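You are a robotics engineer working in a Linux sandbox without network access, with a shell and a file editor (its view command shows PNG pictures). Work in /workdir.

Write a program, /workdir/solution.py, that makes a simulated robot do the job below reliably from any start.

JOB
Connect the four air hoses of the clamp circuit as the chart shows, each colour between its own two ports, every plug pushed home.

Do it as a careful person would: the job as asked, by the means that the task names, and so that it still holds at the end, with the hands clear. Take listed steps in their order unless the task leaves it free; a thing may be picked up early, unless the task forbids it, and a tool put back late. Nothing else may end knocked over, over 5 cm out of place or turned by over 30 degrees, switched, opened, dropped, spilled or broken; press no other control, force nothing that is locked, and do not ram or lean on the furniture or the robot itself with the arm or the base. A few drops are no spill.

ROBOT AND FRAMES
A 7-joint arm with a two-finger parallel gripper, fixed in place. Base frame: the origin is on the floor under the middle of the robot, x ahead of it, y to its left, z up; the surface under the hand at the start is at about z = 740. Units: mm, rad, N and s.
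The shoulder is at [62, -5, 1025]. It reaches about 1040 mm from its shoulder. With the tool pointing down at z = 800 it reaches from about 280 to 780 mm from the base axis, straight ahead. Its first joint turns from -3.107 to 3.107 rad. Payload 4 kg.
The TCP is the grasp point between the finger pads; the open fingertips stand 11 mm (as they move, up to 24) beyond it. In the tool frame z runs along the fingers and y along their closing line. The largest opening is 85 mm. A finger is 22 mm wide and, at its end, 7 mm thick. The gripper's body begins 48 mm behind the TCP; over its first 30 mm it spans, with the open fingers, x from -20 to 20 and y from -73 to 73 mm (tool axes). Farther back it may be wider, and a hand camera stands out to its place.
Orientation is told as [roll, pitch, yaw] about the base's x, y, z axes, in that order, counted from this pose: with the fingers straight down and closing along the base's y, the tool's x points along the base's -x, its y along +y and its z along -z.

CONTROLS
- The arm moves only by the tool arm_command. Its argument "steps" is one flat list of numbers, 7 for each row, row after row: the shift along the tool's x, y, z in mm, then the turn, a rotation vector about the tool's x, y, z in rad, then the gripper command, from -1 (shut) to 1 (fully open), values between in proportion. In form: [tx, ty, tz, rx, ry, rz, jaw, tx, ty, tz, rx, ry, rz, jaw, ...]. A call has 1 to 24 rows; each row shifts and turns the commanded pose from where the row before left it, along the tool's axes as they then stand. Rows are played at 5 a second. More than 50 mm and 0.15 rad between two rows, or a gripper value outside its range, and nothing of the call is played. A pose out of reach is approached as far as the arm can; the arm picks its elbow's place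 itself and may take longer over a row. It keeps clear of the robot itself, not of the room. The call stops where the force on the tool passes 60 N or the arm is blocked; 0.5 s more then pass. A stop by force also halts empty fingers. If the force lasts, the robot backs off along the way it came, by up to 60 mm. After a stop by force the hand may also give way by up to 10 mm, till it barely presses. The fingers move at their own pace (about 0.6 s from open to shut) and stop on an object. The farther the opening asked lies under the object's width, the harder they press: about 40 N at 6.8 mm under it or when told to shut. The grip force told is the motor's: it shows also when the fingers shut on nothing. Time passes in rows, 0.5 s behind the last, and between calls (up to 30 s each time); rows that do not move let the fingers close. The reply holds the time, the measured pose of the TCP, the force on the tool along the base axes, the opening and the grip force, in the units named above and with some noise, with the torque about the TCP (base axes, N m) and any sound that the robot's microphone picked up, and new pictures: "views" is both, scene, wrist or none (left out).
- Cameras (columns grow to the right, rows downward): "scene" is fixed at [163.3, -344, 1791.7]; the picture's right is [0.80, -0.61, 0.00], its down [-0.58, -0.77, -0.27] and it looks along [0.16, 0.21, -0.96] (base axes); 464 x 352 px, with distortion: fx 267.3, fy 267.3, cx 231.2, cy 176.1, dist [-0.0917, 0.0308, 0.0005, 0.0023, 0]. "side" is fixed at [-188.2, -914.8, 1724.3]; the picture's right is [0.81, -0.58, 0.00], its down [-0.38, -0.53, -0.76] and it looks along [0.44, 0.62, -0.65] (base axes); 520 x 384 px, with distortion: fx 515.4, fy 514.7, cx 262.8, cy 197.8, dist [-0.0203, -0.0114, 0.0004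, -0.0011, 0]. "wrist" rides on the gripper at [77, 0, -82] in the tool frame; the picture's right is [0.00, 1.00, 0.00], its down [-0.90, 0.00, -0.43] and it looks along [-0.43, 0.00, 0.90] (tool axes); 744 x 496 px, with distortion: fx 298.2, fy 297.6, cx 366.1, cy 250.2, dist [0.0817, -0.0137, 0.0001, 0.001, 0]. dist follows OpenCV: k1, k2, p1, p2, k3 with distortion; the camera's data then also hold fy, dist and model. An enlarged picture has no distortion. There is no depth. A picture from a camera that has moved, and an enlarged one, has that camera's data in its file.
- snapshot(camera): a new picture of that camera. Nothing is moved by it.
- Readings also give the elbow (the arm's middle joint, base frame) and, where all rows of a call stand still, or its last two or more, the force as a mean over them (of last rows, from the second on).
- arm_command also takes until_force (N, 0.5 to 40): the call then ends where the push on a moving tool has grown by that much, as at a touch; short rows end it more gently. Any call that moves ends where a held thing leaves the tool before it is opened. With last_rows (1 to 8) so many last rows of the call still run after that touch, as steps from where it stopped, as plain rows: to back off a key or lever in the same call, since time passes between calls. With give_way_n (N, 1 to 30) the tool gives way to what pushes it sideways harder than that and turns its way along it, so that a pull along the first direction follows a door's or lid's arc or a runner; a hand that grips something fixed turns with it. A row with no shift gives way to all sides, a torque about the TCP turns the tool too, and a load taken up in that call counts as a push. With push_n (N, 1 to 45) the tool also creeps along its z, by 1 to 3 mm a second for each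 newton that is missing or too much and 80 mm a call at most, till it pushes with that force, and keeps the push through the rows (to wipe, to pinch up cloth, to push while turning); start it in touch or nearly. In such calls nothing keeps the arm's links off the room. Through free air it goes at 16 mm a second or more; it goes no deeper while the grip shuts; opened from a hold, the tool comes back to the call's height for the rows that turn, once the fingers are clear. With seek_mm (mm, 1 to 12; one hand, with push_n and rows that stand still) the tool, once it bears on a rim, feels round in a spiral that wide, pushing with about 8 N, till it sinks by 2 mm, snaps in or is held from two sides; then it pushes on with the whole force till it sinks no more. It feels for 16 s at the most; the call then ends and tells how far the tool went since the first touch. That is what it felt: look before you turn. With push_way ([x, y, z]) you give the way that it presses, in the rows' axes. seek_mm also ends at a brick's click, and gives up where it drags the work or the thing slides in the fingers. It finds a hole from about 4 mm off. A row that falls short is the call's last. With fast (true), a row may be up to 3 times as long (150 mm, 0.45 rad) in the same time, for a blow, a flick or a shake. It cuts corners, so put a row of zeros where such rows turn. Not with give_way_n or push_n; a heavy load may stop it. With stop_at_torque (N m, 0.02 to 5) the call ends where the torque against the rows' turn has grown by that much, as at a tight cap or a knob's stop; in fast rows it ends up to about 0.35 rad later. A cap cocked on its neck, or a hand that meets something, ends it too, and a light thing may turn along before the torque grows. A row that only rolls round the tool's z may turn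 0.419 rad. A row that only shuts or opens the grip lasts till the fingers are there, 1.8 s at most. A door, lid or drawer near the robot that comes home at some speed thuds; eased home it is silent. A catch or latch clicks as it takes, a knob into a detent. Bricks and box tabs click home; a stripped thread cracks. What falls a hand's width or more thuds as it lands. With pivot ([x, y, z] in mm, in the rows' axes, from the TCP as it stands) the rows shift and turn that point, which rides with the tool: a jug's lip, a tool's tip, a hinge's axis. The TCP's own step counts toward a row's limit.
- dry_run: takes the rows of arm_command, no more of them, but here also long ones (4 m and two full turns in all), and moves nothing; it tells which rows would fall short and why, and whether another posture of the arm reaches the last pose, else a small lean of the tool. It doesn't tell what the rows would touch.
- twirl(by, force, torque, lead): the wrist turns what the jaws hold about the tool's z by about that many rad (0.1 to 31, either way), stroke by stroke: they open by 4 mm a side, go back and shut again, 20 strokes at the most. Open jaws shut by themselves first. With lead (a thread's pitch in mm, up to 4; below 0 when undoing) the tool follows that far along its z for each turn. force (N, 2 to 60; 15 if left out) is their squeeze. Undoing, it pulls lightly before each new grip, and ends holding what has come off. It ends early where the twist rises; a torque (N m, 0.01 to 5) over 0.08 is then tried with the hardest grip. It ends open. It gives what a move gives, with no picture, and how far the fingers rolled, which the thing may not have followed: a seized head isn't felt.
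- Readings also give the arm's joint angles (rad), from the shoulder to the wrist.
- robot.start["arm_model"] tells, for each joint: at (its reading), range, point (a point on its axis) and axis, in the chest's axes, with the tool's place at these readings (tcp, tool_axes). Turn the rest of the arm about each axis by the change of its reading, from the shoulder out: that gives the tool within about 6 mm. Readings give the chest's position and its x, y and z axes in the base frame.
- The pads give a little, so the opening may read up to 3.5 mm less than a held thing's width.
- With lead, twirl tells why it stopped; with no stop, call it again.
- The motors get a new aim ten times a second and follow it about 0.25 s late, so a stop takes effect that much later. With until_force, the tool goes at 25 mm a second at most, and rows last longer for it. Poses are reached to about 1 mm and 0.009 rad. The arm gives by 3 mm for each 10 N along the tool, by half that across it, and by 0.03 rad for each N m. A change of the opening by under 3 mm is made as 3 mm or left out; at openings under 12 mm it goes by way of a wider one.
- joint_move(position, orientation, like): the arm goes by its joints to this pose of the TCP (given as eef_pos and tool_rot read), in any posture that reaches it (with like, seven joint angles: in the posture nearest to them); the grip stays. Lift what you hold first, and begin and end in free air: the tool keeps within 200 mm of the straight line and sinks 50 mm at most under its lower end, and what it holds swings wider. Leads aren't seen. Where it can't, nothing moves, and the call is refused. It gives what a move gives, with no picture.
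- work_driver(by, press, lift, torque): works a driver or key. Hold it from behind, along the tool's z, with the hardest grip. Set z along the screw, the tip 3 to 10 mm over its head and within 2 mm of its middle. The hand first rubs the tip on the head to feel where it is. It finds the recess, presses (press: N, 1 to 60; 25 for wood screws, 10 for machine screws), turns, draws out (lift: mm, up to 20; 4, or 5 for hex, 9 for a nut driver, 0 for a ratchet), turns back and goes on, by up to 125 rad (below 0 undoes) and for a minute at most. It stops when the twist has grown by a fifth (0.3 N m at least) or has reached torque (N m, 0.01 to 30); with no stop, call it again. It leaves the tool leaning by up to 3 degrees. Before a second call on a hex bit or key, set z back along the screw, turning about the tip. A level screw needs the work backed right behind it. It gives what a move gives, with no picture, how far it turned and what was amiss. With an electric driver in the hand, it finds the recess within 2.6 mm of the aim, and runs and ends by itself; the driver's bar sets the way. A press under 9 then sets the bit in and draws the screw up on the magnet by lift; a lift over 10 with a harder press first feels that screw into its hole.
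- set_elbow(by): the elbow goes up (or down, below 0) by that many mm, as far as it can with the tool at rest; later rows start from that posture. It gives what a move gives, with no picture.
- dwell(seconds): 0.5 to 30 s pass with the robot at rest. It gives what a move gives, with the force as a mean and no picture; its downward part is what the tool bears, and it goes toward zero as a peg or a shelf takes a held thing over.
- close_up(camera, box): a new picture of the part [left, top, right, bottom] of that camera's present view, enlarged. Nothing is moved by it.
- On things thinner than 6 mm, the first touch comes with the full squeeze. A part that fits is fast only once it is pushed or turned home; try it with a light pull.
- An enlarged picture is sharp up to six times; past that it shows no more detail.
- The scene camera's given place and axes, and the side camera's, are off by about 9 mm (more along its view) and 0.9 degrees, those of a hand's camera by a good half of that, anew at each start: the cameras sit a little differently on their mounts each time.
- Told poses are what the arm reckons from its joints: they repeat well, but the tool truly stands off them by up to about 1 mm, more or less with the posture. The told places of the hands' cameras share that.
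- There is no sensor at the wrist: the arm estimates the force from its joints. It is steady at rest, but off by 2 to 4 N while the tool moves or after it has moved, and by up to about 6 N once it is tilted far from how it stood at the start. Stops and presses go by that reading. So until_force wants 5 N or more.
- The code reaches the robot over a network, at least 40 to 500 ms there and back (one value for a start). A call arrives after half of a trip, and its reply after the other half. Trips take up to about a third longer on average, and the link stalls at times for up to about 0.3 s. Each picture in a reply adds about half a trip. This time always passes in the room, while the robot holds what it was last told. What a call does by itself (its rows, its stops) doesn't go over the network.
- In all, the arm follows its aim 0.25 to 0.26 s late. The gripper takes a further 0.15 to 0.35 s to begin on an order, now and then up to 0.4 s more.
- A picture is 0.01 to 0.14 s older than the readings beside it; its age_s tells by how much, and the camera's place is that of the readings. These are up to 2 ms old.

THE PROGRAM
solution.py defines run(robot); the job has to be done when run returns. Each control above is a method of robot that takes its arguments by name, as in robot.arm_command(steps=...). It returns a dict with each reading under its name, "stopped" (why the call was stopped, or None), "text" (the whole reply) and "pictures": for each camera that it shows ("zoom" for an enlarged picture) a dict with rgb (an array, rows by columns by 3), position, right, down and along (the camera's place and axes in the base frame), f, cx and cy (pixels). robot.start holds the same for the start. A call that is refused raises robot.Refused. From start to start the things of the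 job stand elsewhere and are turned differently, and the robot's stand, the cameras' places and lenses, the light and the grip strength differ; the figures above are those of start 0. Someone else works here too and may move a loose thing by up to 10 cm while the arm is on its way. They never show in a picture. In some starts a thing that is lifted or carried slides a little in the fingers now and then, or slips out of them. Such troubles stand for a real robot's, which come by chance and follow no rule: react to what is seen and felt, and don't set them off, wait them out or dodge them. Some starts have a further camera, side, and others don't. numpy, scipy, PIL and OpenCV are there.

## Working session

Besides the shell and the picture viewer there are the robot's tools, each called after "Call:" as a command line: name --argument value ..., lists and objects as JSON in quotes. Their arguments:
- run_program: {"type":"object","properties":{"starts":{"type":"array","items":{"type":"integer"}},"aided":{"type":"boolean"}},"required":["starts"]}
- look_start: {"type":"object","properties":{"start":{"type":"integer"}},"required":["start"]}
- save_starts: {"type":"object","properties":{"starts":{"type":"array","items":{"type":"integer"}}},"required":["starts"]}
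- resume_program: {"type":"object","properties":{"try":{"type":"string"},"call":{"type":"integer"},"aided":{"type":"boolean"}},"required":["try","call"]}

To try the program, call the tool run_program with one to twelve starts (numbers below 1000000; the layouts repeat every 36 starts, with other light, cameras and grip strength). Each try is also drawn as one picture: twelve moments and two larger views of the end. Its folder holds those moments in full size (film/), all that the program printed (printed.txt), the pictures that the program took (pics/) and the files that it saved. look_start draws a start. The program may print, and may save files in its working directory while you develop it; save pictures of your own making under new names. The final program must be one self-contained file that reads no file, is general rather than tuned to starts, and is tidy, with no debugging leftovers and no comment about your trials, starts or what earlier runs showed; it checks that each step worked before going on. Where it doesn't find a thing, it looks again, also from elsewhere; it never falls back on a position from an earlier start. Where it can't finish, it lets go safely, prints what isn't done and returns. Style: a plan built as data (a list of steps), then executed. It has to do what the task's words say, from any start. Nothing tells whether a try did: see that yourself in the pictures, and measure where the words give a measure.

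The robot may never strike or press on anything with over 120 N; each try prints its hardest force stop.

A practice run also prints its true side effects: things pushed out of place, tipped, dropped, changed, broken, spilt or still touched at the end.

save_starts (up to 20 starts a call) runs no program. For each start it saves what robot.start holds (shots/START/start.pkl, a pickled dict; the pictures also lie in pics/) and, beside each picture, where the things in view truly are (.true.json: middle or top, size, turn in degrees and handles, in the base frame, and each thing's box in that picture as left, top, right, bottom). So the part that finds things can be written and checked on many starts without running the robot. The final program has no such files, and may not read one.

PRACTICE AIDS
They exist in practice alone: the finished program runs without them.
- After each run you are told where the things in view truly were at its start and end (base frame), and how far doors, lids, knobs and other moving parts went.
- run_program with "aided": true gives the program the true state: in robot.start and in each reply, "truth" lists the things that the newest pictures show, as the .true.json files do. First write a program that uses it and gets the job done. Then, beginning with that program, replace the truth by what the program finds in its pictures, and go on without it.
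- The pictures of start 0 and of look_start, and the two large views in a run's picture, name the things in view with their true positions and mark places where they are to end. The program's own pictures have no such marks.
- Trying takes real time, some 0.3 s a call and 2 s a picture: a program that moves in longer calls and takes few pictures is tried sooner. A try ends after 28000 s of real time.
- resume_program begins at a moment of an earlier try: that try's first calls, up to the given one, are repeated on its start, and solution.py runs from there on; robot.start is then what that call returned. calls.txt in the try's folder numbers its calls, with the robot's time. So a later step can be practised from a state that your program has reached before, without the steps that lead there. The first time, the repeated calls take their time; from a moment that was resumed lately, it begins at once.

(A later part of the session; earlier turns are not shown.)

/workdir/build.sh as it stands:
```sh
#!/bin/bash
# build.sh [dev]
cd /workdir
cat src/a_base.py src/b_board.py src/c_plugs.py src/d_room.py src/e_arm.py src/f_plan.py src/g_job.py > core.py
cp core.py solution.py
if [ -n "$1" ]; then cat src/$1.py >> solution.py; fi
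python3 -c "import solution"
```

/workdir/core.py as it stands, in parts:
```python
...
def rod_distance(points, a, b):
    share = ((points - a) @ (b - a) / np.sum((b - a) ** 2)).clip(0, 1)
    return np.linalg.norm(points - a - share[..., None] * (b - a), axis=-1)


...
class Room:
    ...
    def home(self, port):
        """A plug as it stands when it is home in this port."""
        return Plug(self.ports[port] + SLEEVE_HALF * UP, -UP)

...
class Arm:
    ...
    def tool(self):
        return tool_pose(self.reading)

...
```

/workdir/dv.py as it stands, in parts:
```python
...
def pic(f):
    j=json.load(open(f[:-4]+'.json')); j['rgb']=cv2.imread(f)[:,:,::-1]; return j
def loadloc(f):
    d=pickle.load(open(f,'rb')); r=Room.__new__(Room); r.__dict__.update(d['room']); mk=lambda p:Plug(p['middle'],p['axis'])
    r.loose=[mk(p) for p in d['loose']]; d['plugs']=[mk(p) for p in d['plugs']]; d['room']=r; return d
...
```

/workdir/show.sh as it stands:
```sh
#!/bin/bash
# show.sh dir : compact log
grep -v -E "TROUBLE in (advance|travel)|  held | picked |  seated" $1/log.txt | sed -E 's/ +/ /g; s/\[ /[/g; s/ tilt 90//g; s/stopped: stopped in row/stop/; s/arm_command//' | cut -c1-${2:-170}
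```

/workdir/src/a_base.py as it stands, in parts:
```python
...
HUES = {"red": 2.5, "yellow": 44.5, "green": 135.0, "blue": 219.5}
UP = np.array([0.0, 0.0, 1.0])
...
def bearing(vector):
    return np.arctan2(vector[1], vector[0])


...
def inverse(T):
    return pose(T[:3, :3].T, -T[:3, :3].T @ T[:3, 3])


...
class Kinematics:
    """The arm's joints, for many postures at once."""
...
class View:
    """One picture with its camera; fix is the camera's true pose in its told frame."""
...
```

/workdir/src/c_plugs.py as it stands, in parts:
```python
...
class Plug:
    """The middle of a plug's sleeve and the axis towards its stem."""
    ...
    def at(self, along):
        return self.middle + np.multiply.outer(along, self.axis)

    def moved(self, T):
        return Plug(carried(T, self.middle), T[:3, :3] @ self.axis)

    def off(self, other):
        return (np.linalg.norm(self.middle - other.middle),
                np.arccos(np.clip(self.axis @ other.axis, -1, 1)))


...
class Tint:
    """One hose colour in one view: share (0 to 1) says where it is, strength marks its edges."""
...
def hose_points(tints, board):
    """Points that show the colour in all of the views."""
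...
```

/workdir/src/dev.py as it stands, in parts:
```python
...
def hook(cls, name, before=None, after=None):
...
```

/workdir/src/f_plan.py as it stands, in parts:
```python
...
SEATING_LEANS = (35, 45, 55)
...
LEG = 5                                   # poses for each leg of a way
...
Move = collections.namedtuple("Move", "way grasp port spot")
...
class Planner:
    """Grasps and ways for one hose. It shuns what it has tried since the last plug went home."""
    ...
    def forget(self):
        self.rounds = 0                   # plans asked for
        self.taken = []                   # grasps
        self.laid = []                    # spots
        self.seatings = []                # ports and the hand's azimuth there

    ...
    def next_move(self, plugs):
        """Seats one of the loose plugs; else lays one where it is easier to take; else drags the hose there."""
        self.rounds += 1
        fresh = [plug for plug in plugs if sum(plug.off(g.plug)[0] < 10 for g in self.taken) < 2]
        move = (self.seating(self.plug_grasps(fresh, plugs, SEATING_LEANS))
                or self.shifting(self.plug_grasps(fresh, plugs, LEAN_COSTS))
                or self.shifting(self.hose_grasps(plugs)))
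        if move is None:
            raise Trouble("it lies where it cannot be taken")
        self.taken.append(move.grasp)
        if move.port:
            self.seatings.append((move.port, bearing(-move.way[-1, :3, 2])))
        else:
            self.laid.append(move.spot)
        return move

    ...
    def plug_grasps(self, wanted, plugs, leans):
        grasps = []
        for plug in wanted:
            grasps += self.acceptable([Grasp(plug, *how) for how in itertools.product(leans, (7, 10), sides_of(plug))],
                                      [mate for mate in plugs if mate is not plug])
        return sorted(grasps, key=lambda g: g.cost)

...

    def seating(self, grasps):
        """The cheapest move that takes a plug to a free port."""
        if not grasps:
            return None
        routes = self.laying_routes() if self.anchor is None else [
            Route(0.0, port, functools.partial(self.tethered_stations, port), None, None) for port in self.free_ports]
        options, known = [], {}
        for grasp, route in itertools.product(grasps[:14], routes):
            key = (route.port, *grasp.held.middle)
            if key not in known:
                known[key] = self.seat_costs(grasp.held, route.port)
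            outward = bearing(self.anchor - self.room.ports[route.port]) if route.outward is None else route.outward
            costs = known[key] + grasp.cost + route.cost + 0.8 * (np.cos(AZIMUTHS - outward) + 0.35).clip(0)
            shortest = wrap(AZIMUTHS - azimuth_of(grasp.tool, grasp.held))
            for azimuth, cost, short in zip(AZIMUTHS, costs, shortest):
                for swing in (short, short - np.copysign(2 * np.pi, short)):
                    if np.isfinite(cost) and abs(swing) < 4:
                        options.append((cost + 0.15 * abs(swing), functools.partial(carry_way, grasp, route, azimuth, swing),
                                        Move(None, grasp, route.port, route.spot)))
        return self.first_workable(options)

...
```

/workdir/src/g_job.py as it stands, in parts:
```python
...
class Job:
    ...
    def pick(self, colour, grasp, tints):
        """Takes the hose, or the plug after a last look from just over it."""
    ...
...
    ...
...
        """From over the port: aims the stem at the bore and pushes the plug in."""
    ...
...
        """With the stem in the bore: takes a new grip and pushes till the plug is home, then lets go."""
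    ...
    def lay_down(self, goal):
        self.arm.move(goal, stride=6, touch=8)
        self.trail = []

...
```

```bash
        self.trail = [arm.tool]
        room.hoses[colour] = np.zeros((0, 3))

    def check_grip(self, widths=ON_SLEEVE):
        if not widths[0] < self.arm.reading["grip_width"] < widths[1]:
            raise Trouble("it is not between the fingers as it should be")

    def carry(self, colour, grasp, way):
        """Along the way, as long as the grip holds and the hose runs free."""
        for leg in np.array_split(way, -(-len(way) // LEG)):
            arrived = self.arm.move(*leg, stride=28, touch=SNAG)
            self.hints[colour] = np.r_[carried(self.arm.tool, grasp.held.middle)[:2], self.room.bench + 10]
            self.check_grip(ON_HOSE if grasp.stub else ON_SLEEVE)
            if not arrived:
                raise Trouble("it caught on something")
            self.trail += list(leg)

    def look_at_held(self, colour, grasp):
        """Measures the plug between the fingers. Gives the picture, or None if the plug is hidden."""
        self.check_grip()
        view = self.arm.look_closely(carried(self.arm.tool, grasp.held.at(14)), 42)
        held = measure_held(grasp.held, self.arm.tool_in(view), Tint(view, colour, self.room.board))
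        self.held = held or self.held
        return held and view

    def bore_in(self, view, port):
        """The port's place, moved onto the line on which the picture shows its bore."""
        place = self.room.ports[port]
        pixel = view and bore_pixel(view, brass(view), place, 3)
        if pixel is None:
            return place
        ray = view.rays([pixel])[0]
        return view.eye + ray * ((place - view.eye) @ ray)

    def press(self, bore):
        """Pushes straight down, taking out side forces. Tells whether it snapped and how deep the stem got."""
        arm, rest = self.arm, self.arm.force
        load, snapped = np.zeros(3), False
        for _ in range(24):
            step = np.r_[0.25 * load[:2], -4 if load[2] < 20 else -2]
            arm.play([arm.row(step / 2)] * 2 + [np.zeros(6)])
            load, snapped = arm.force - rest, arm.heard("snap")
            depth = bore[2] - carried(arm.tool, self.held.at(STEM_END))[2]
            missed = (load[2] > 12 and depth < 1) or (load[2] > 28 and depth < 4)
            if snapped or missed or load[2] > PUSH_LIMIT or depth > STEM_LENGTH + 2.5 or arm.reading["stopped"]:
                break
        for _ in range(3):
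            if abs(load[2]) > 4:
                arm.play([arm.row(load * [0.15, 0.15, 0.55] / 2)] * 2 + [np.zeros(6)])
                load = arm.force - rest
        return snapped, depth

    def seat(self, colour, grasp, port):
        """From over the port: aims the stem at the bore and pushes the plug in."""
        arm, side, bore = self.arm, -self.arm.tool[:3, 2], self.room.ports[port]

        def stem_at(place):
            return pose_holding(self.held, Plug(place + STEM_END * UP, -UP), side)

        self.look_at_held(colour, grasp)
        arm.move(stem_at(bore + 7 * UP), stride=12, touch=10)
        towards = unit(side * [1, 1, 0])
        for further, aside in ((0, 0), (0, 0), (2.5, 0), (-2.5, 0), (0, 2), (0, -2), (5, 0), (-5, 0)):
            if further == aside == 0:
                bore = self.bore_in(self.look_at_held(colour, grasp), port)
            aim = bore + further * towards + aside * np.cross(UP, towards) + 3 * UP
            for _ in range(3):
                if np.linalg.norm(carried(arm.tool, self.held.at(STEM_END)) - aim) > 0.8:
                    arm.move(stem_at(aim))
            snapped, depth = self.press(bore)
            self.check_grip()
            if snapped or 4 < depth < STEM_LENGTH + 2.5:
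                self.trail = []
                return self.push_home(colour, grasp, port, snapped)
            arm.move(stem_at(bore + 7 * UP), stride=12)
        raise Trouble("the stem did not find the bore")

    def push_home(self, colour, grasp, port, snapped):
        """With the stem in the bore: takes a new grip and pushes till the plug is home, then lets go."""
        arm, room, side = self.arm, self.room, -self.arm.tool[:3, 2]
        home = room.home(port)
        for _ in range(3):
            if snapped:
                break
            seen = self.look_at_held(colour, grasp)
            short = carried(arm.tool, self.held.middle)[2] - home.middle[2] if seen else 5.0
            if snapped := short < 1.3:
                break
            arm.grip(GRIP_OPENING)
            arm.move(raised(pose_holding(grasp.held, home, side), min(short, 7)))
            arm.grip(0)
            self.held = grasp.held
            self.check_grip()
            snapped, _ = self.press(room.ports[port])
        arm.grip(GRIP_OPENING)
        arm.move(shifted(arm.tool, 45 * side), stride=12)
        if not snapped:
            raise Trouble("the plug did not snap home")
        room.seated[port] = colour

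    def lay_down(self, goal):
        self.arm.move(goal, stride=6, touch=8)
        self.trail = []

    def put_back(self, colour):
        """Takes what the fingers still hold back to where it lay."""
        if self.trail and self.arm.reading["grip_width"] > ON_HOSE[0]:
            start = self.trail[0]
            if self.arm.move(*self.trail[:0:-1], backed(start, 25), touch=SNAG):
                self.hints[colour] = start[:3, 3]
                self.lay_down(raised(start, 1))
        self.trail = []

    def advance(self, planner):
        """Brings a plug of the planner's hose home, or to a better place for that."""
        colour = planner.colour
        plugs, tints = self.locate(colour, planner.anchor)
        for plug, port in itertools.product(plugs, planner.free_ports):
            if plug.off(self.room.home(port))[0] < 10:
                plugs = [plug]                        # one that stands in its port comes first
        move = planner.next_move(plugs)
        self.pick(colour, move.grasp, tints)
        if move.port:
            self.carry(colour, move.grasp, move.way[2:-LEG])
            self.seat(colour, move.grasp, move.port)
            planner.forget()
        else:
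            self.carry(colour, move.grasp, move.way[2:-4])
            self.lay_down(move.way[-1])
        if move.spot:
            self.hints[colour] = move.spot.middle

    def connect(self, colour, *ports):
        """Sees to it that this hose has a plug home in each of the two ports."""
        planner = Planner(self.room, self.joints, colour, ports)
        for _ in range(2 * TRIES):
            try:
                if planner.free_ports:
                    self.advance(planner)
                else:
                    self.inspect(colour, ports)
                    if not planner.free_ports:
                        return
            except Trouble as trouble:
                print(f"{colour} hose: {trouble}")
                self.put_back(colour)
            self.withdraw()
            if planner.rounds >= TRIES:
                break
        raise Trouble(f"the {colour} hose is not connected")


# Looks at the board: place and lean in the board frame, the camera's distance and roll.
SURVEY_VIEWS = [((40, -40, 58), (0, 0), 230, 0), ((40, -40, 58), (0, 0.5), 230, 1.5), ((40, -40, 58), (0.5, 0), 230, 0),
                ((40, -40, 58), (0, -0.5), 230, -1.5), ((0, 220, 0), (0.1, 0), 360, 0), ((0, -320, 0), (0.1, 0), 360, 0)]
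SEARCH_VIEWS = [(0, -50, 0), (0, -350, 0), (0, 250, 0), (150, -50, 0), (100, -500, 0), (100, 380, 0)]

CIRCUIT = [("yellow", "OUT", "PUSH"), ("blue", "AIR", "P"), ("green", "B", "PULL"), ("red", "A", "IN")]
# The second round looks at every hose again and mends what the later ones disturbed.
PLAN = [(Job.survey,), *[(Job.connect, *hose) for hose in 2 * CIRCUIT], (Job.withdraw,)]


def run(robot):
    job, undone = Job(robot), {}
    for step in PLAN:
        action, *arguments = step
        try:
            action(job, *arguments)
            undone.pop(step, None)
        except Trouble as trouble:
            undone[step] = trouble
            if job.room is None:
                break
    print("Not done: " + "; ".join(map(str, undone.values())) if undone else "All four hoses are connected.")
E
python3 - <<'E'
s=open('/workdir/src/dev.py').read()
i=s.index("def _loc(j"); j=s.index("def resumed")
s=s[:i]+'''def _loc(j, r, c, anchor):
    log(N(j), 'locate', c, [BP(j, p) + ' ' + err(j, c, p) for p in r[0]], 'others', len(j.room.loose))
    pickle.dump(dict(plugs=[p.__dict__ for p in r[0]], colour=c, q=j.arm.q, fix=j.arm.fix, hints=j.hints, loose=[p.__dict__ for p in j.room.loose], room={k: v for k, v in j.room.__dict__.items() if k != 'loose'}), open('loc%03d.pkl' % j.arm.robot.n, 'wb'))
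hook(Job, 'locate', after=_loc)
def _mv(p, m, plugs):
    g = m.grasp; b = p.room.board[:3, :3].T @ -m.way[-1, :3, 2]
    log('  plan', m.port and '%s az %.0f' % (m.port, np.degrees(bearing(b))) or 'SHIFT', 'from', BP(p, g.plug), 'stub %.0f' % g.stub if g.stub else '', 'lean %.0f cost %.1f' % (np.degrees(np.arctan2(g.held.axis[0], g.held.axis[2])), g.cost), 'spot', m.spot and BP(p, m.spot))
hook(Planner, 'next_move', after=_mv)
hook(Job, 'pick', after=lambda j, r, *a: log(N(j), ' picked w', j.arm.reading['grip_width'], 'F', j.arm.force))
def _held(j, r, c, g):
    if not r: return log(N(j), ' HIDDEN')
    p = j.held.moved(j.arm.tool_in(r))
    log(N(j), ' held', 'd', j.held.middle - g.held.middle, 'lean %.1f' % np.degrees(np.arctan2(j.held.axis[0], j.held.axis[2])), err(j, c, p))
hook(Job, 'look_at_held', after=_held)
def _seat0(j, c, g, port): VERBOSE[0] = SEAT_VERBOSE
def _seat1(j, r, *a): VERBOSE[0] = 0; log(N(j), ' seated')
SEAT_VERBOSE = 0
hook(Job, 'seat', before=_seat0, after=_seat1)
def _p0(j, *a): j.arm.robot.peak = 0
hook(Job, 'press', before=_p0, after=lambda j, r, *a: log(N(j), ' press', r[0], 'depth %.1f peak %.0f' % (r[1], j.arm.robot.peak)))
def _rec(j, c): VERBOSE[0] = 0
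hook(Job, 'put_back', before=_rec)
def _ins(j, r, c, ports):
    log(N(j), 'inspect', c, [p in j.room.seated for p in ports], [(B(j, x['centre']).round().tolist()) for x in true_plugs(j, c)])
hook(Job, 'inspect', after=_ins)
for _n in ('advance', 'carry', 'travel'): hook(Job, _n)
WATCH = 0
_move = Arm.move
def _watch(self, *way, **k):
    r = _move(self, *way, **k)
    if WATCH and k.get('touch') == SNAG and k.get('stride') == 28:
        self.robot.snapshot(camera='scene'); j = JOB[0]
        c = min((x for x in self.robot.truth if 'plug' in x['name']), key=lambda x: np.linalg.norm(self.tool[:3, 3] - x['centre']))['name']
        log('    leg', B(j, carried(self.tool, j.held.middle)).round(), 'az %.0f' % np.degrees(bearing(j.room.board[:3, :3].T @ -self.tool[:3, 2])), [(B(j, x['centre']).round().tolist(), x['tilt']) for x in self.robot.truth if x['name'] == c], self.force)
    return r
Arm.move = _watch
JOB = []
hook(Job, 'survey', before=lambda j: JOB.append(j))
'''+s[j:]
s=s.replace("    return job\n","    JOB.append(job)\n    return job\n")
open('/workdir/src/dev.py','w').write(s)
E
sed -i 's/TROUBLE in (fit_one|travel)/TROUBLE in (advance|travel)/' show.sh; ./build.sh dev && echo ok
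```

```text
ok
```

```bash
cd /workdir; cat > ed.py <<'E'
def sub(path, old, new):
    path='/workdir/src/'+path
    s=open(path).read(); assert s.count(old)==1,(path,old[:60],s.count(old)); open(path,'w').write(s.replace(old,new))
def cut(path, a, b, new):
    path='/workdir/src/'+path
    s=open(path).read(); assert s.count(a)==1,(a,s.count(a)); i=s.index(a); j=s.index(b,i); open(path,'w').write(s[:i]+new+s[j:])
E
python3 - <<'E'
from ed import *
sub('f_plan.py','''        move = (self.seating(self.plug_grasps(fresh, plugs, SEATING_LEANS))
''','''        move = (self.finishing(fresh)
                or self.seating(self.plug_grasps(fresh, plugs, SEATING_LEANS))
''')
sub('f_plan.py','''    def seating(self, grasps):''','''    def finishing(self, plugs):
        """The move for a plug that stands in its port already: its way is the grasp alone."""
        for plug, port in itertools.product(plugs, self.free_ports):
            if plug.off(self.room.home(port))[0] < 10 and abs(plug.axis[2]) > 0.9:
                for grasp in self.plug_grasps([Plug(plug.middle, -UP)], [], SEATING_LEANS):
                    return Move(grasp.tool[None], grasp, port, None)
        return None

    def seating(self, grasps):''')
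cut('g_job.py','''        for plug, port in itertools.product(plugs, planner.free_ports):''','''        if move.spot:''','''        for plug, port in itertools.product(plugs, planner.free_ports):
            if plug.off(self.room.home(port))[0] < 2 and abs(plug.axis[2]) > 0.9:
                self.room.seated[port] = colour
                return
        move = planner.next_move(plugs)
        self.pick(colour, move.grasp, tints)
        if move.port is None:
            self.carry(colour, move.grasp, move.way[2:-4])
            self.lay_down(move.way[-1])
        else:
            snapped = False
            if len(move.way) > 1:
                self.carry(colour, move.grasp, move.way[2:-LEG])
                snapped = self.insert(colour, move.grasp, move.port)
            self.push_home(colour, move.grasp, move.port, snapped)
            planner.forget()
''')
sub('g_job.py','''    def seat(self, colour, grasp, port):
        """From over the port: aims the stem at the bore and pushes the plug in."""''','''    def insert(self, colour, grasp, port):
        """From over the port: aims the stem at the bore and pushes it in. Tells whether the plug snapped home."""''')
sub('g_job.py','''                self.trail = []
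                return self.push_home(colour, grasp, port, snapped)''','''                return snapped''')
sub('g_job.py','''        home = room.home(port)
        for _ in range(3):
            if snapped:''','''        home, self.trail = room.home(port), []
        for _ in range(3):
            if snapped:''')
sub('g_job.py','''        for leg in np.array_split(way, -(-len(way) // LEG)):
''','''        for leg in np.split(way, range(LEG - 2, len(way), LEG)):
''')
sub('dev.py',"hook(Job, 'seat', before=_seat0, after=_seat1)","hook(Job, 'insert', before=_seat0, after=_seat1)")
E
./build.sh dev; cat > t15.py <<'E'
from dv import *
import time
np.set_printoptions(precision=0)
def BP(room,p):
    q=p.moved(inverse(room.board)); return f"{q.middle} h{np.degrees(bearing(q.axis)):.0f}"
C={c:p for c,*p in CIRCUIT}
def show(room,m):
    g=m.grasp; b=room.board[:3,:3].T@-m.way[-1,:3,2]
    return ' '.join(map(str,(m.port and '%s az %.0f'%(m.port,np.degrees(bearing(b))) or 'SHIFT','from',BP(room,g.plug),'stub %.0f'%g.stub,'lean %.0f cost %.1f'%(np.degrees(np.arctan2(g.held.axis[0],g.held.axis[2])),g.cost),'spot',m.spot and BP(room,m.spot))))
if __name__=='__main__':
 for s,loc,ns in ((6,173,(194,196,198)),(1,163,None),(14,420,(466,468,472)),(14,204,(237,241,245)),(14,23,(26,28,31)),(6,24,(27,29,32)),(6,116,(137,139,144))):
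    run=f'016_start{s}'
    d=loadloc(f'runs/{run}/loc{loc:03d}.pkl'); room=d['room']; K=Kinematics(pickle.load(open(f'shots/{s}/start.pkl','rb')))
    fs=[f'runs/{run}/pics/{n:03d}_zoom.png' for n in ns] if ns else sorted(glob.glob(f'runs/{run}/pics/*_zoom.png'))[-3:]
    vs=[View(pic(f),d['fix']) for f in fs]; c=d['colour']
    room.hoses={k:hose_points([Tint(v,k,room.board) for v in vs],room.board) for k in HUES}
    for p in d['plugs']: room.hoses[c]=room.hoses[c][rod_distance(room.hoses[c],p.at(-15),p.at(20))>13]
    P=Planner(room,K,c,C[c]); print(s,loc,c,[BP(room,p) for p in d['plugs']])
    for k in range(3):
        t=time.time()
        try: print('   ',show(room,P.next_move(d['plugs'])),round(time.time()-t,1))
        except Trouble as e: print('   ',e,round(time.time()-t,1))
E
python3 t15.py
```

```text
6 173 blue ['[  19. -156.   54.] h-99']
    SHIFT from [ 53. -56.  61.] h-128 stub 107 lean 70 cost 1.5 spot [115. 235.   8.] h-30 2.8
    SHIFT from [ 37. -80.  63.] h-116 stub 79 lean 70 cost 1.5 spot [185. 120.   8.] h-60 2.8
    SHIFT from [ 37. -80.  63.] h-116 stub 79 lean 90 cost 1.8 spot [-105.  210.    8.] h-150 2.8
1 163 blue ['[ 149. -236.    8.] h72', '[ 229. -262.    8.] h71']
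    SHIFT from [ 115. -370.    2.] h116 stub 138 lean 110 cost 2.0 spot [ -50. -330.    8.] h30 9.1
    SHIFT from [ 111. -357.    2.] h90 stub 126 lean 110 cost 1.9 spot [-105. -240.    8.] h60 9.0
    it lies where it cannot be taken 11.0
14 420 green ['[ 175. -202.    8.] h-30']
    SHIFT from [ 178. -186.   59.] h129 stub 80 lean 70 cost 1.5 spot [   5. -330.    8.] h-30 2.7
    SHIFT from [ 187. -201.   64.] h117 stub 89 lean 110 cost 1.7 spot [ 185. -195.    8.] h90 2.9
    SHIFT from [ 177. -243.  100.] h9 stub 132 lean 70 cost 2.0 spot [ 115. -375.    8.] h-30 2.6
14 204 green ['[ 66. 244.   8.] h-95', '[149. 236.   8.] h-95']
    PULL az -180 from [ 66. 244.   8.] h-95 stub 0 lean 45 cost 0.5 spot [ 147. -369.    8.] h-70 2.7
    PULL az 150 from [149. 236.   8.] h-95 stub 0 lean 45 cost 0.7 spot [ 147. -369.    8.] h-70 2.7
    PULL az 120 from [ 66. 244.   8.] h-95 stub 0 lean 35 cost 1.8 spot [ 147. -369.    8.] h-70 2.8
14 23 yellow ['[ -54. -317.    8.] h116', '[-129. -353.    8.] h116']
    SHIFT from [ -54. -317.    8.] h116 stub 0 lean 90 cost 0.3 spot [ -50. -330.    8.] h30 7.6
    SHIFT from [-129. -353.    8.] h116 stub 0 lean 90 cost 0.3 spot [-105. -330.    8.] h30 5.9
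    SHIFT from [ -54. -317.    8.] h116 stub 0 lean 90 cost 1.3 spot [-105. -240.    8.] h60 7.4
6 24 yellow ['[ -46. -352.    8.] h80', '[  37. -367.    8.] h79']
    OUT az 90 from [ -46. -352.    8.] h80 stub 0 lean 45 cost 0.4 spot [   0. -350.    8.] h-90 2.3
    OUT az 60 from [  37. -367.    8.] h79 stub 0 lean 45 cost 0.7 spot [   0. -350.    8.] h-90 2.3
    OUT az 90 from [ -46. -352.    8.] h80 stub 0 lean 45 cost 1.4 spot [   0. -350.    8.] h-90 2.6
6 116 blue ['[  73. -341.    8.] h74', '[ 181. -333.    8.] h66']
    AIR az 150 from [ 181. -333.    8.] h66 stub 0 lean 45 cost 0.2 spot [ 44. 302.   8.] h80 3.7
    P az 90 from [  73. -341.    8.] h74 stub 0 lean 45 cost 0.3 spot [-119. -142.    8.] h-130 3.5
    AIR az -105 from [ 181. -333.    8.] h66 stub 0 lean 35 cost 1.4 spot [-107.  262.    8.] h130 4.0
```

```bash
cd /workdir; sed -i 's/^WATCH = 0/WATCH = 1/' src/dev.py; ./build.sh dev
```

```text
(no output)
```

Call:
run_program --starts '[1,6,14,18,19,12]' --aided true

```text
start 1: the program ran to its end; ended at 91 s after 35 calls; force stops 0; side effects: ah yellow hose a is still touched; picture: runs/017_start1/film.png
truly, at the start (base frame, mm): blue air hose middle [252.0, -734.0, 743.0]; blue hose plug middle [320.0, -652.0, 747.0], turned 33.0 degrees; blue hose plug middle [359.0, -727.0, 747.0], turned 24.0 degrees; red air hose middle [610.0, -92.0, 743.0]; red hose plug middle [526.0, -159.0, 747.0], turned 69.0 degrees; red hose plug middle [601.0, -199.0, 747.0], turned 62.0 degrees; yellow air hose middle [-29.0, -614.0, 743.0]; yellow hose plug middle [58.0, -553.0, 747.0], turned 13.0 degrees; yellow hose plug middle [75.0, -636.0, 747.0], turned 0.0 degrees; green air hose middle [695.0, -238.0, 743.0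]; green hose plug middle [633.0, -324.0, 747.0], turned 68.0 degrees; green hose plug middle [715.0, -343.0, 747.0], turned 97.0 degrees
truly, at the end (base frame, mm): blue air hose middle [252.0, -734.0, 743.0]; blue hose plug middle [320.0, -652.0, 747.0], turned 33.0 degrees; blue hose plug middle [359.0, -727.0, 747.0], turned 24.0 degrees; red air hose middle [610.0, -92.0, 743.0]; red hose plug middle [526.0, -159.0, 747.0], turned 69.0 degrees; red hose plug middle [601.0, -199.0, 747.0], turned 62.0 degrees; yellow air hose middle [-28.0, -613.0, 758.0]; yellow hose plug middle [58.0, -553.0, 792.0], turned -44.0 degrees; yellow hose plug middle [75.0, -636.0, 748.0], turned 102.0 degrees; green air hose middle [695.0, -238.0, 743.0]; green hose plug middle [633.0, -324.0, 747.0], turned 68.0 degrees; green hose plug middle [715.0, -343.0, 747.0], turned 97.0 degrees
CRASH, see log

start 6: the program ran to its end; ended at 79 s after 36 calls; force stops 0; side effects: ah yellow hose a is still touched; picture: runs/017_start6/film.png
truly, at the start (base frame, mm): blue air hose middle [545.0, -434.0, 743.0]; blue hose plug middle [473.0, -355.0, 747.0], turned 114.0 degrees; blue hose plug middle [553.0, -328.0, 747.0], turned 106.0 degrees; red air hose middle [328.0, 269.0, 743.0]; red hose plug middle [248.0, 198.0, 747.0], turned 65.0 degrees; red hose plug middle [324.0, 162.0, 747.0], turned 58.0 degrees; yellow air hose middle [367.0, -455.0, 743.0]; yellow hose plug middle [342.0, -350.0, 747.0], turned 81.0 degrees; yellow hose plug middle [425.0, -365.0, 747.0], turned 68.0 degrees; green air hose middle [405.0, 356.0, 743.0]; green hose plug middle [344.0, 269.0, 747.0], turned -103.0 degrees; green hose plug middle [427.0, 252.0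, 747.0], turned -28.0 degrees
truly, at the end (base frame, mm): blue air hose middle [545.0, -434.0, 743.0]; blue hose plug middle [473.0, -355.0, 747.0], turned 114.0 degrees; blue hose plug middle [553.0, -328.0, 747.0], turned 106.0 degrees; red air hose middle [328.0, 269.0, 743.0]; red hose plug middle [248.0, 198.0, 747.0], turned 65.0 degrees; red hose plug middle [324.0, 162.0, 747.0], turned 58.0 degrees; yellow air hose middle [366.0, -453.0, 758.0]; yellow hose plug middle [342.0, -351.0, 793.0], turned 90.0 degrees; yellow hose plug middle [426.0, -365.0, 748.0], turned 170.0 degrees; green air hose middle [405.0, 356.0, 743.0]; green hose plug middle [344.0, 269.0, 747.0], turned -103.0 degrees; green hose plug middle [427.0, 252.0, 747.0], turned -28.0 degrees
CRASH, see log

start 14: the program ran to its end; ended at 89 s after 34 calls; force stops 0; side effects: ah yellow hose b is still touched; picture: runs/017_start14/film.png
truly, at the start (base frame, mm): blue air hose middle [659.0, -494.0, 743.0]; blue hose plug middle [596.0, -407.0, 747.0], turned 108.0 degrees; blue hose plug middle [678.0, -389.0, 747.0], turned 100.0 degrees; red air hose middle [464.0, 255.0, 743.0]; red hose plug middle [414.0, 160.0, 747.0], turned 92.0 degrees; red hose plug middle [497.0, 153.0, 747.0], turned 86.0 degrees; yellow air hose middle [439.0, -522.0, 743.0]; yellow hose plug middle [358.0, -452.0, 747.0], turned 117.0 degrees; yellow hose plug middle [433.0, -416.0, 747.0], turned 104.0 degrees; green air hose middle [603.0, 236.0, 743.0]; green hose plug middle [553.0, 142.0, 747.0], turned 75.0 degrees; green hose plug middle [637.0, 135.0, 747.0], turned 105.0 degrees
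truly, at the end (base frame, mm): blue air hose middle [659.0, -494.0, 743.0]; blue hose plug middle [596.0, -407.0, 747.0], turned 108.0 degrees; blue hose plug middle [678.0, -389.0, 747.0], turned 100.0 degrees; red air hose middle [464.0, 255.0, 743.0]; red hose plug middle [414.0, 160.0, 747.0], turned 92.0 degrees; red hose plug middle [497.0, 153.0, 747.0], turned 86.0 degrees; yellow air hose middle [440.0, -520.0, 759.0]; yellow hose plug middle [357.0, -453.0, 748.0], turned 26.0 degrees; yellow hose plug middle [434.0, -415.0, 793.0], turned 45.0 degrees; green air hose middle [603.0, 236.0, 743.0]; green hose plug middle [553.0, 142.0, 747.0], turned 75.0 degrees; green hose plug middle [637.0, 135.0, 747.0], turned 105.0 degrees
CRASH, see log

start 18: the program ran to its end; ended at 87 s after 36 calls; force stops 0; side effects: ah yellow hose a is still touched; picture: runs/017_start18/film.png
truly, at the start (base frame, mm): blue air hose middle [572.0, -509.0, 745.0]; blue hose plug middle [566.0, -402.0, 747.0], turned 167.0 degrees; blue hose plug middle [645.0, -432.0, 747.0], turned 145.0 degrees; red air hose middle [434.0, 328.0, 743.0]; red hose plug middle [396.0, 228.0, 747.0], turned 99.0 degrees; red hose plug middle [480.0, 231.0, 747.0], turned 93.0 degrees; yellow air hose middle [515.0, -458.0, 743.0]; yellow hose plug middle [425.0, -400.0, 747.0], turned 125.0 degrees; yellow hose plug middle [495.0, -353.0, 747.0], turned 108.0 degrees; green air hose middle [601.0, 300.0, 743.0]; green hose plug middle [571.0, 198.0, 747.0], turned 87.0 degrees; green hose plug middle [654.0, 208.0, 747.0], turned 116.0 degrees
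truly, at the end (base frame, mm): blue air hose middle [570.0, -508.0, 746.0]; blue hose plug middle [566.0, -402.0, 747.0], turned 175.0 degrees; blue hose plug middle [645.0, -432.0, 747.0], turned 145.0 degrees; red air hose middle [434.0, 328.0, 743.0]; red hose plug middle [396.0, 228.0, 747.0], turned 99.0 degrees; red hose plug middle [480.0, 231.0, 747.0], turned 93.0 degrees; yellow air hose middle [512.0, -456.0, 756.0]; yellow hose plug middle [424.0, -399.0, 793.0], turned -2.0 degrees; yellow hose plug middle [495.0, -353.0, 747.0], turned -145.0 degrees; green air hose middle [601.0, 300.0, 743.0]; green hose plug middle [571.0, 198.0, 747.0], turned 87.0 degrees; green hose plug middle [654.0, 208.0, 747.0], turned 116.0 degrees
CRASH, see log

start 19: the program ran to its end; ended at 86 s after 37 calls; force stops 0; side effects: ah yellow hose a is still touched; picture: runs/017_start19/film.png
truly, at the start (base frame, mm): blue air hose middle [658.0, -534.0, 743.0]; blue hose plug middle [620.0, -434.0, 747.0], turned 93.0 degrees; blue hose plug middle [704.0, -438.0, 747.0], turned 84.0 degrees; red air hose middle [447.0, 210.0, 743.0]; red hose plug middle [385.0, 125.0, 747.0], turned 82.0 degrees; red hose plug middle [466.0, 104.0, 747.0], turned 126.0 degrees; yellow air hose middle [482.0, -527.0, 743.0]; yellow hose plug middle [463.0, -422.0, 747.0], turned 78.0 degrees; yellow hose plug middle [545.0, -441.0, 747.0], turned 65.0 degrees; green air hose middle [535.0, 269.0, 743.0]; green hose plug middle [493.0, 171.0, 747.0], turned 74.0 degrees; green hose plug middle [577.0, 171.0, 747.0], turned 110.0 degrees
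truly, at the end (base frame, mm): blue air hose middle [658.0, -534.0, 743.0]; blue hose plug middle [620.0, -434.0, 747.0], turned 93.0 degrees; blue hose plug middle [704.0, -438.0, 747.0], turned 84.0 degrees; red air hose middle [447.0, 210.0, 743.0]; red hose plug middle [385.0, 125.0, 747.0], turned 82.0 degrees; red hose plug middle [466.0, 104.0, 747.0], turned 126.0 degrees; yellow air hose middle [480.0, -525.0, 758.0]; yellow hose plug middle [463.0, -422.0, 792.0], turned -117.0 degrees; yellow hose plug middle [545.0, -441.0, 748.0], turned 167.0 degrees; green air hose middle [535.0, 269.0, 743.0]; green hose plug middle [493.0, 171.0, 747.0], turned 74.0 degrees; green hose plug middle [577.0, 171.0, 747.0], turned 110.0 degrees
CRASH, see log

start 12: the program ran to its end; ended at 90 s after 36 calls; force stops 0; side effects: ah yellow hose b is still touched; picture: runs/017_start12/film.png
truly, at the start (base frame, mm): blue air hose middle [380.0, -414.0, 743.0]; blue hose plug middle [360.0, -309.0, 747.0], turned 81.0 degrees; blue hose plug middle [442.0, -328.0, 747.0], turned 68.0 degrees; red air hose middle [309.0, 306.0, 743.0]; red hose plug middle [250.0, 217.0, 747.0], turned 87.0 degrees; red hose plug middle [333.0, 202.0, 747.0], turned 80.0 degrees; yellow air hose middle [372.0, -412.0, 745.0]; yellow hose plug middle [319.0, -321.0, 747.0], turned -159.0 degrees; yellow hose plug middle [405.0, -307.0, 747.0], turned 168.0 degrees; green air hose middle [614.0, 281.0, 743.0]; green hose plug middle [522.0, 229.0, 747.0], turned 43.0 degrees; green hose plug middle [588.0, 178.0, 747.0], turned 72.0 degrees
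truly, at the end (base frame, mm): blue air hose middle [380.0, -414.0, 743.0]; blue hose plug middle [360.0, -309.0, 747.0], turned 86.0 degrees; blue hose plug middle [442.0, -328.0, 747.0], turned 68.0 degrees; red air hose middle [309.0, 306.0, 743.0]; red hose plug middle [250.0, 217.0, 747.0], turned 87.0 degrees; red hose plug middle [333.0, 202.0, 747.0], turned 80.0 degrees; yellow air hose middle [372.0, -410.0, 760.0]; yellow hose plug middle [319.0, -321.0, 747.0], turned 6.0 degrees; yellow hose plug middle [404.0, -307.0, 792.0], turned 63.0 degrees; green air hose middle [614.0, 281.0, 743.0]; green hose plug middle [522.0, 229.0, 747.0], turned 43.0 degrees; green hose plug middle [588.0, 178.0, 747.0], turned 72.0 degrees
CRASH, see log
```

```bash
cd /workdir; tail -12 runs/017_start1/log.txt | cut -c1-220
```

```text
    ~~~~~~~~~~^^^^^^^^^^^^^^^^^^^^^^^^^^^^^^^^^^^^^^
  File "solution.py", line 1663, in g
    try: r = f(self, *a, **k)
             ~^^^^^^^^^^^^^^^
  File "solution.py", line 1455, in carry
    arrived = self.arm.move(*leg, stride=28, touch=SNAG)
  File "solution.py", line 1702, in _watch
    self.robot.snapshot(camera='scene'); j = JOB[0]
                                             ~~~^^^
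IndexError: list index out of range

calls 35 cpu 8
```

```bash
cd /workdir; sed -i "s/hook(Job, 'survey', before=lambda j: JOB.append(j))/hook(Job, 'measure_board', before=lambda j, *a: JOB.append(j))/" src/dev.py; ./build.sh dev
```

```text
(no output)
```

Call:
run_program --starts '[1,6,14,18]' --aided true

```text
start 1: the program ran to its end; ended at 1393 s after 684 calls; force stops 0; side effects: none; picture: runs/018_start1/film.png
truly, at the start (base frame, mm): blue air hose middle [252.0, -734.0, 743.0]; blue hose plug middle [320.0, -652.0, 747.0], turned 33.0 degrees; blue hose plug middle [359.0, -727.0, 747.0], turned 24.0 degrees; red air hose middle [610.0, -92.0, 743.0]; red hose plug middle [526.0, -159.0, 747.0], turned 69.0 degrees; red hose plug middle [601.0, -199.0, 747.0], turned 62.0 degrees; yellow air hose middle [-29.0, -614.0, 743.0]; yellow hose plug middle [58.0, -553.0, 747.0], turned 13.0 degrees; yellow hose plug middle [75.0, -636.0, 747.0], turned 0.0 degrees; green air hose middle [695.0, -238.0, 743.0]; green hose plug middle [633.0, -324.0, 747.0], turned 68.0 degrees; green hose plug middle [715.0, -343.0, 747.0], turned 97.0 degrees
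truly, at the end (base frame, mm): blue air hose middle [450.0, -387.0, 840.0]; blue hose plug middle [474.0, -304.0, 810.0], turned 106.0 degrees; blue hose plug middle [380.0, -380.0, 810.0], turned 90.0 degrees; red air hose middle [360.0, -465.0, 862.0]; red hose plug middle [303.0, -458.0, 810.0], turned 75.0 degrees; red hose plug middle [444.0, -407.0, 810.0], turned 60.0 degrees; yellow air hose middle [349.0, -493.0, 818.0]; yellow hose plug middle [264.0, -497.0, 810.0], turned -148.0 degrees; yellow hose plug middle [369.0, -510.0, 811.0], turned -30.0 degrees; green air hose middle [378.0, -509.0, 821.0]; green hose plug middle [302.0, -578.0, 810.0], turned 121.0 degrees; green hose plug middle [408.0, -444.0, 810.0], turned -87.0 degrees
yellow hose: the plug is not seen where it was
yellow hose: its plug is not home in OUT
yellow hose: it caught on something
yellow hose: its plug is not home in OUT
yellow hose: its plug is not home in PUSH
yellow hose: its plug is not home in OUT
yellow hose: its plug is not home in OUT
All four hoses are connected.

start 6: the program ran to its end; ended at 1112 s after 570 calls; force stops 0; side effects: none; picture: runs/018_start6/film.png
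truly, at the start (base frame, mm): blue air hose middle [545.0, -434.0, 743.0]; blue hose plug middle [473.0, -355.0, 747.0], turned 114.0 degrees; blue hose plug middle [553.0, -328.0, 747.0], turned 106.0 degrees; red air hose middle [328.0, 269.0, 743.0]; red hose plug middle [248.0, 198.0, 747.0], turned 65.0 degrees; red hose plug middle [324.0, 162.0, 747.0], turned 58.0 degrees; yellow air hose middle [367.0, -455.0, 743.0]; yellow hose plug middle [342.0, -350.0, 747.0], turned 81.0 degrees; yellow hose plug middle [425.0, -365.0, 747.0], turned 68.0 degrees; green air hose middle [405.0, 356.0, 743.0]; green hose plug middle [344.0, 269.0, 747.0], turned -103.0 degrees; green hose plug middle [427.0, 252.0, 747.0], turned -28.0 degrees
truly, at the end (base frame, mm): blue air hose middle [392.0, 70.0, 837.0]; blue hose plug middle [388.0, 0.0, 810.0], turned -165.0 degrees; blue hose plug middle [400.0, 120.0, 810.0], turned -31.0 degrees; red air hose middle [409.0, -34.0, 822.0]; red hose plug middle [452.0, 26.0, 810.0], turned 75.0 degrees; red hose plug middle [388.0, -109.0, 810.0], turned 135.0 degrees; yellow air hose middle [433.0, -163.0, 821.0]; yellow hose plug middle [388.0, -165.0, 810.0], turned -90.0 degrees; yellow hose plug middle [472.0, -100.0, 810.0], turned 69.0 degrees; green air hose middle [467.0, -96.0, 824.0]; green hose plug middle [472.0, -195.0, 810.0], turned -178.0 degrees; green hose plug middle [452.0, -26.0, 810.0], turned 121.0 degrees
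red hose: the fingers met something on the way down
All four hoses are connected.

start 14: the program ran to its end; ended at 1186 s after 539 calls; force stops 0; side effects: none; picture: runs/018_start14/film.png
truly, at the start (base frame, mm): blue air hose middle [659.0, -494.0, 743.0]; blue hose plug middle [596.0, -407.0, 747.0], turned 108.0 degrees; blue hose plug middle [678.0, -389.0, 747.0], turned 100.0 degrees; red air hose middle [464.0, 255.0, 743.0]; red hose plug middle [414.0, 160.0, 747.0], turned 92.0 degrees; red hose plug middle [497.0, 153.0, 747.0], turned 86.0 degrees; yellow air hose middle [439.0, -522.0, 743.0]; yellow hose plug middle [358.0, -452.0, 747.0], turned 117.0 degrees; yellow hose plug middle [433.0, -416.0, 747.0], turned 104.0 degrees; green air hose middle [603.0, 236.0, 743.0]; green hose plug middle [553.0, 142.0, 747.0], turned 75.0 degrees; green hose plug middle [637.0, 135.0, 747.0], turned 105.0 degrees
truly, at the end (base frame, mm): blue air hose middle [472.0, -40.0, 817.0]; blue hose plug middle [500.0, 20.0, 810.0], turned 6.0 degrees; blue hose plug middle [488.0, -100.0, 810.0], turned 60.0 degrees; red air hose middle [541.0, -165.0, 838.0]; red hose plug middle [488.0, -210.0, 810.0], turned 180.0 degrees; red hose plug middle [552.0, -74.0, 810.0], turned 120.0 degrees; yellow air hose middle [547.0, -247.0, 818.0]; yellow hose plug middle [488.0, -265.0, 810.0], turned -120.0 degrees; yellow hose plug middle [572.0, -200.0, 810.0], turned -14.0 degrees; green air hose middle [561.0, -227.0, 859.0]; green hose plug middle [572.0, -295.0, 810.0], turned 135.0 degrees; green hose plug middle [552.0, -126.0, 810.0], turned 104.0 degrees
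yellow hose: its plug is not home in PUSH
All four hoses are connected.

start 18: the program ran to its end; ended at 1241 s after 603 calls; force stops 0; side effects: none; picture: runs/018_start18/film.png
truly, at the start (base frame, mm): blue air hose middle [572.0, -509.0, 745.0]; blue hose plug middle [566.0, -402.0, 747.0], turned 167.0 degrees; blue hose plug middle [645.0, -432.0, 747.0], turned 145.0 degrees; red air hose middle [434.0, 328.0, 743.0]; red hose plug middle [396.0, 228.0, 747.0], turned 99.0 degrees; red hose plug middle [480.0, 231.0, 747.0], turned 93.0 degrees; yellow air hose middle [515.0, -458.0, 743.0]; yellow hose plug middle [425.0, -400.0, 747.0], turned 125.0 degrees; yellow hose plug middle [495.0, -353.0, 747.0], turned 108.0 degrees; green air hose middle [601.0, 300.0, 743.0]; green hose plug middle [571.0, 198.0, 747.0], turned 87.0 degrees; green hose plug middle [654.0, 208.0, 747.0], turned 116.0 degrees
truly, at the end (base frame, mm): blue air hose middle [410.0, 33.0, 842.0]; blue hose plug middle [450.0, 70.0, 810.0], turned 76.0 degrees; blue hose plug middle [438.0, -50.0, 810.0], turned 105.0 degrees; red air hose middle [431.0, -104.0, 842.0]; red hose plug middle [438.0, -160.0, 810.0], turned 76.0 degrees; red hose plug middle [502.0, -24.0, 810.0], turned 134.0 degrees; yellow air hose middle [475.0, -205.0, 814.0]; yellow hose plug middle [438.0, -215.0, 810.0], turned -105.0 degrees; yellow hose plug middle [522.0, -150.0, 810.0], turned 56.0 degrees; green air hose middle [516.0, -146.0, 825.0]; green hose plug middle [522.0, -245.0, 810.0], turned -180.0 degrees; green hose plug middle [502.0, -76.0, 810.0], turned 119.0 degrees
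All four hoses are connected.
```

```bash
cd /workdir; ./show.sh runs/018_start1 190 | grep -v "^ leg"
```

```text
#15 48s True board [380. -379.9 740.2] -45.0 fix [8.3 0.2 9.4] {'red': array([-14., 273.]), 'yellow': array([-71., -374.]), 'green': array([150., 274.]), 'blue': array([148., -235.])}
#23 69s locate yellow ['[-106.4 -351.1 7.5] h56 t0 err [0.2 0.2 0.7]', '[-36.2 -397. 7.5] h57 t0 err [0.4 1.1 0.7]'] others 0
 plan OUT az 75 from [-106.4 -351.1 7.5] h56 t0 lean 35 cost 0.2 spot [-106.2 -316.3 7.5] h-125 t0
#61 147s press True depth 13.2 peak 28
#73 171s locate yellow ['[-64. -297.7 7.5] h-157 t0 err [0. 0.2 -1.3] tilt 85'] others 0
 plan PUSH az -90 from [-64. -297.7 7.5] h-157 t0 lean 45 cost 0.8 spot None
 #77 TROUBLE in pick the plug is not seen where it was
#88 206s locate yellow ['[-62.8 -300.2 7.5] h-154 t0 err [0.1 0.6 -1.3] tilt 83'] others 0
 plan PUSH az -120 from [-62.8 -300.2 7.5] h-154 t0 lean 45 cost 1.6 spot None
#130 275s press True depth 20.5 peak 48
#142 298s inspect yellow [False, True] [[1.0, -165.0, 70.0], [84.0, -100.0, 71.0]]
#149 309s locate yellow ['[0.7 -164.8 68.4] h-121 t-88 err [0. -0. -2.9] tilt 1'] others 0
 plan OUT az -135 from [0.7 -164.8 68.4] h-121 t-88 lean 35 cost 0.6 spot None
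 #157  {'until_force': 15.0} stop 1: the force on the tool changed by as much as was aske [] [248.2, -496.5, 824.1] F [0.8, 0.1, 1.1] w 15.5
 #158 TROUBLE in carry it caught on something
 #159  {'until_force': 15.0} stop 1: the force on the tool changed by as much as was aske [] [248.5, -496.5, 824.2] F [0.2, 0.5, 1.3] w 15.5
#168 347s locate yellow ['[0.8 -164.6 70.5] h-29 t-87 err [0.3 0. -0.8] tilt 1'] others 0
#175 359s inspect yellow [False, False] [[1.0, -165.0, 70.0], [84.0, -100.0, 71.0]]
#182 370s locate yellow ['[83.9 -100. 69.9] h72 t-89 err [-0.2 0.1 -2.4] tilt 1', '[1.1 -164.9 74.4] h148 t84 err [0.3 -0.2 6.1] tilt 1'] others 1
#189 382s locate yellow ['[0.9 -165.1 69.9] h-17 t-89 err [0. -0.3 -1.5] tilt 1'] others 1
#196 394s inspect yellow [True, True] [[1.0, -165.0, 70.0], [84.0, -100.0, 71.0]]
#203 412s locate blue ['[149. -236.1 7.5] h73 t0 err [-0. 0.4 0.7]', '[228.4 -261.5 7.5] h73 t0 err [-0.7 1.4 0.7]'] others 0
 plan SHIFT from [112.3 -362.1 2.5] h103 t0 stub 131 lean 110 cost 1.9 spot [-50. -330. 7.5] h30 t0
#232 492s locate blue ['[-49.2 -332.1 7.5] h28 t0 err [0.1 0.5 -0.3]', '[-48.6 -364.2 7.5] h-6 t0 err [0.3 0.6 -0.3] tilt 93'] others 0
 plan SHIFT from [-49.2 -332.1 7.5] h28 t0 lean 110 cost 0.9 spot [5. -330. 7.5] h30 t0
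#258 549s locate blue ['[-9.7 -361.9 7.5] h-24 t0 err [0. 0.5 -0.3] tilt 91', '[3.1 -331. 7.5] h27 t0 err [-0.2 1.3 -0.3] tilt 88'] others 0
 plan AIR az 150 from [3.1 -331. 7.5] h27 t0 lean 45 cost 0.9 spot [-118.6 250.7 7.5] h135 t0
#295 647s press True depth 13.4 peak 22
#306 668s locate blue ['[-74.1 181.8 7.5] h123 t0 err [-0.7 0.6 -0.3] tilt 85'] others 1
 plan P az 135 from [-74.1 181.8 7.5] h123 t0 lean 55 cost 1.3 spot None
#344 729s press True depth 13.5 peak 44
#355 750s inspect blue [True, True] [[13.0, 120.0, 70.0], [0.0, -0.0, 70.0]]
#362 768s locate green ['[138.5 219.2 7.5] h-56 t0 err [-0.4 -0.1 0.7]', '[209. 264.2 7.5] h-55 t0 err [-0.7 0.9 0.7]'] others 1
 plan PULL az 165 from [138.5 219.2 7.5] h-56 t0 lean 45 cost 0.5 spot [190. -346.6 7.5] h-55 t0
#393 858s press False depth 0.1 peak 15
#400 866s press False depth -0.2 peak 15
#406 874s press False depth -0.1 peak 16
#414 883s press False depth -0.1 peak 15
#421 892s press False depth -0.1 peak 17
#428 900s press False depth -0.1 peak 18
#434 908s press False depth 0.0 peak 14
#450 928s press True depth 12.7 peak 29
#462 959s locate green ['[166.8 -333.3 7.5] h-95 t0 err [-0.6 0.5 -0.3]'] others 0
 plan B az -90 from [166.8 -333.3 7.5] h-95 t0 lean 35 cost 0.4 spot None
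#491 1013s press True depth 12.7 peak 20
#501 1031s inspect green [True, True] [[85.0, -195.0, 70.0], [65.0, -26.0, 70.0]]
#507 1045s locate red ['[-53.2 260.9 7.5] h-73 t0 err [0.1 0. 0.7]', '[26.7 285.3 7.5] h-73 t0 err [-1.2 0.9 0.7]'] others 0
 plan IN az 120 from [-53.2 260.9 7.5] h-73 t0 lean 35 cost 0.3 spot [-106.2 -261.4 7.5] h-125 t0
#541 1127s press True depth 13.1 peak 20
#553 1151s locate red ['[-123.8 -236.8 9.6] h-154 t-7 err [-0.3 0.5 0.6] tilt 80'] others 0
 plan SHIFT from [-123.8 -236.8 9.6] h-154 t-7 lean 90 cost 0.2 spot [-105. -240. 7.5] h-90 t0
#580 1206s locate red ['[-107.7 -240.1 7.5] h-103 t0 err [-0.1 0.5 0.7]'] others 0
 plan A az 105 from [-107.7 -240.1 7.5] h-103 t0 lean 45 cost 0.5 spot None
#617 1272s press True depth 14.9 peak 40
#628 1292s inspect red [True, True] [[1.0, -110.0, 70.0], [64.0, 26.0, 70.0]]
#635 1307s inspect yellow [False, True] [[1.0, -165.0, 70.0], [84.0, -100.0, 71.0]]
#642 1319s locate yellow ['[0.1 -165. 69. ] h-30 t-89 err [-0.5 0.2 -2.3] tilt 1'] others 0
#649 1332s inspect yellow [False, True] [[1.0, -165.0, 70.0], [84.0, -100.0, 71.0]]
#656 1344s locate yellow ['[0.3 -164.8 69.5] h-62 t-88 err [-0.2 0.2 -1.8] tilt 1'] others 1
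#663 1357s inspect yellow [True, True] [[1.0, -165.0, 70.0], [84.0, -100.0, 71.0]]
#669 1367s inspect blue [True, True] [[13.0, 120.0, 70.0], [0.0, -0.0, 70.0]]
#675 1380s inspect green [True, True] [[85.0, -195.0, 70.0], [65.0, -26.0, 70.0]]
#681 1391s inspect red [True, True] [[1.0, -110.0, 70.0], [64.0, 26.0, 70.0]]
calls 684 cpu 79
```

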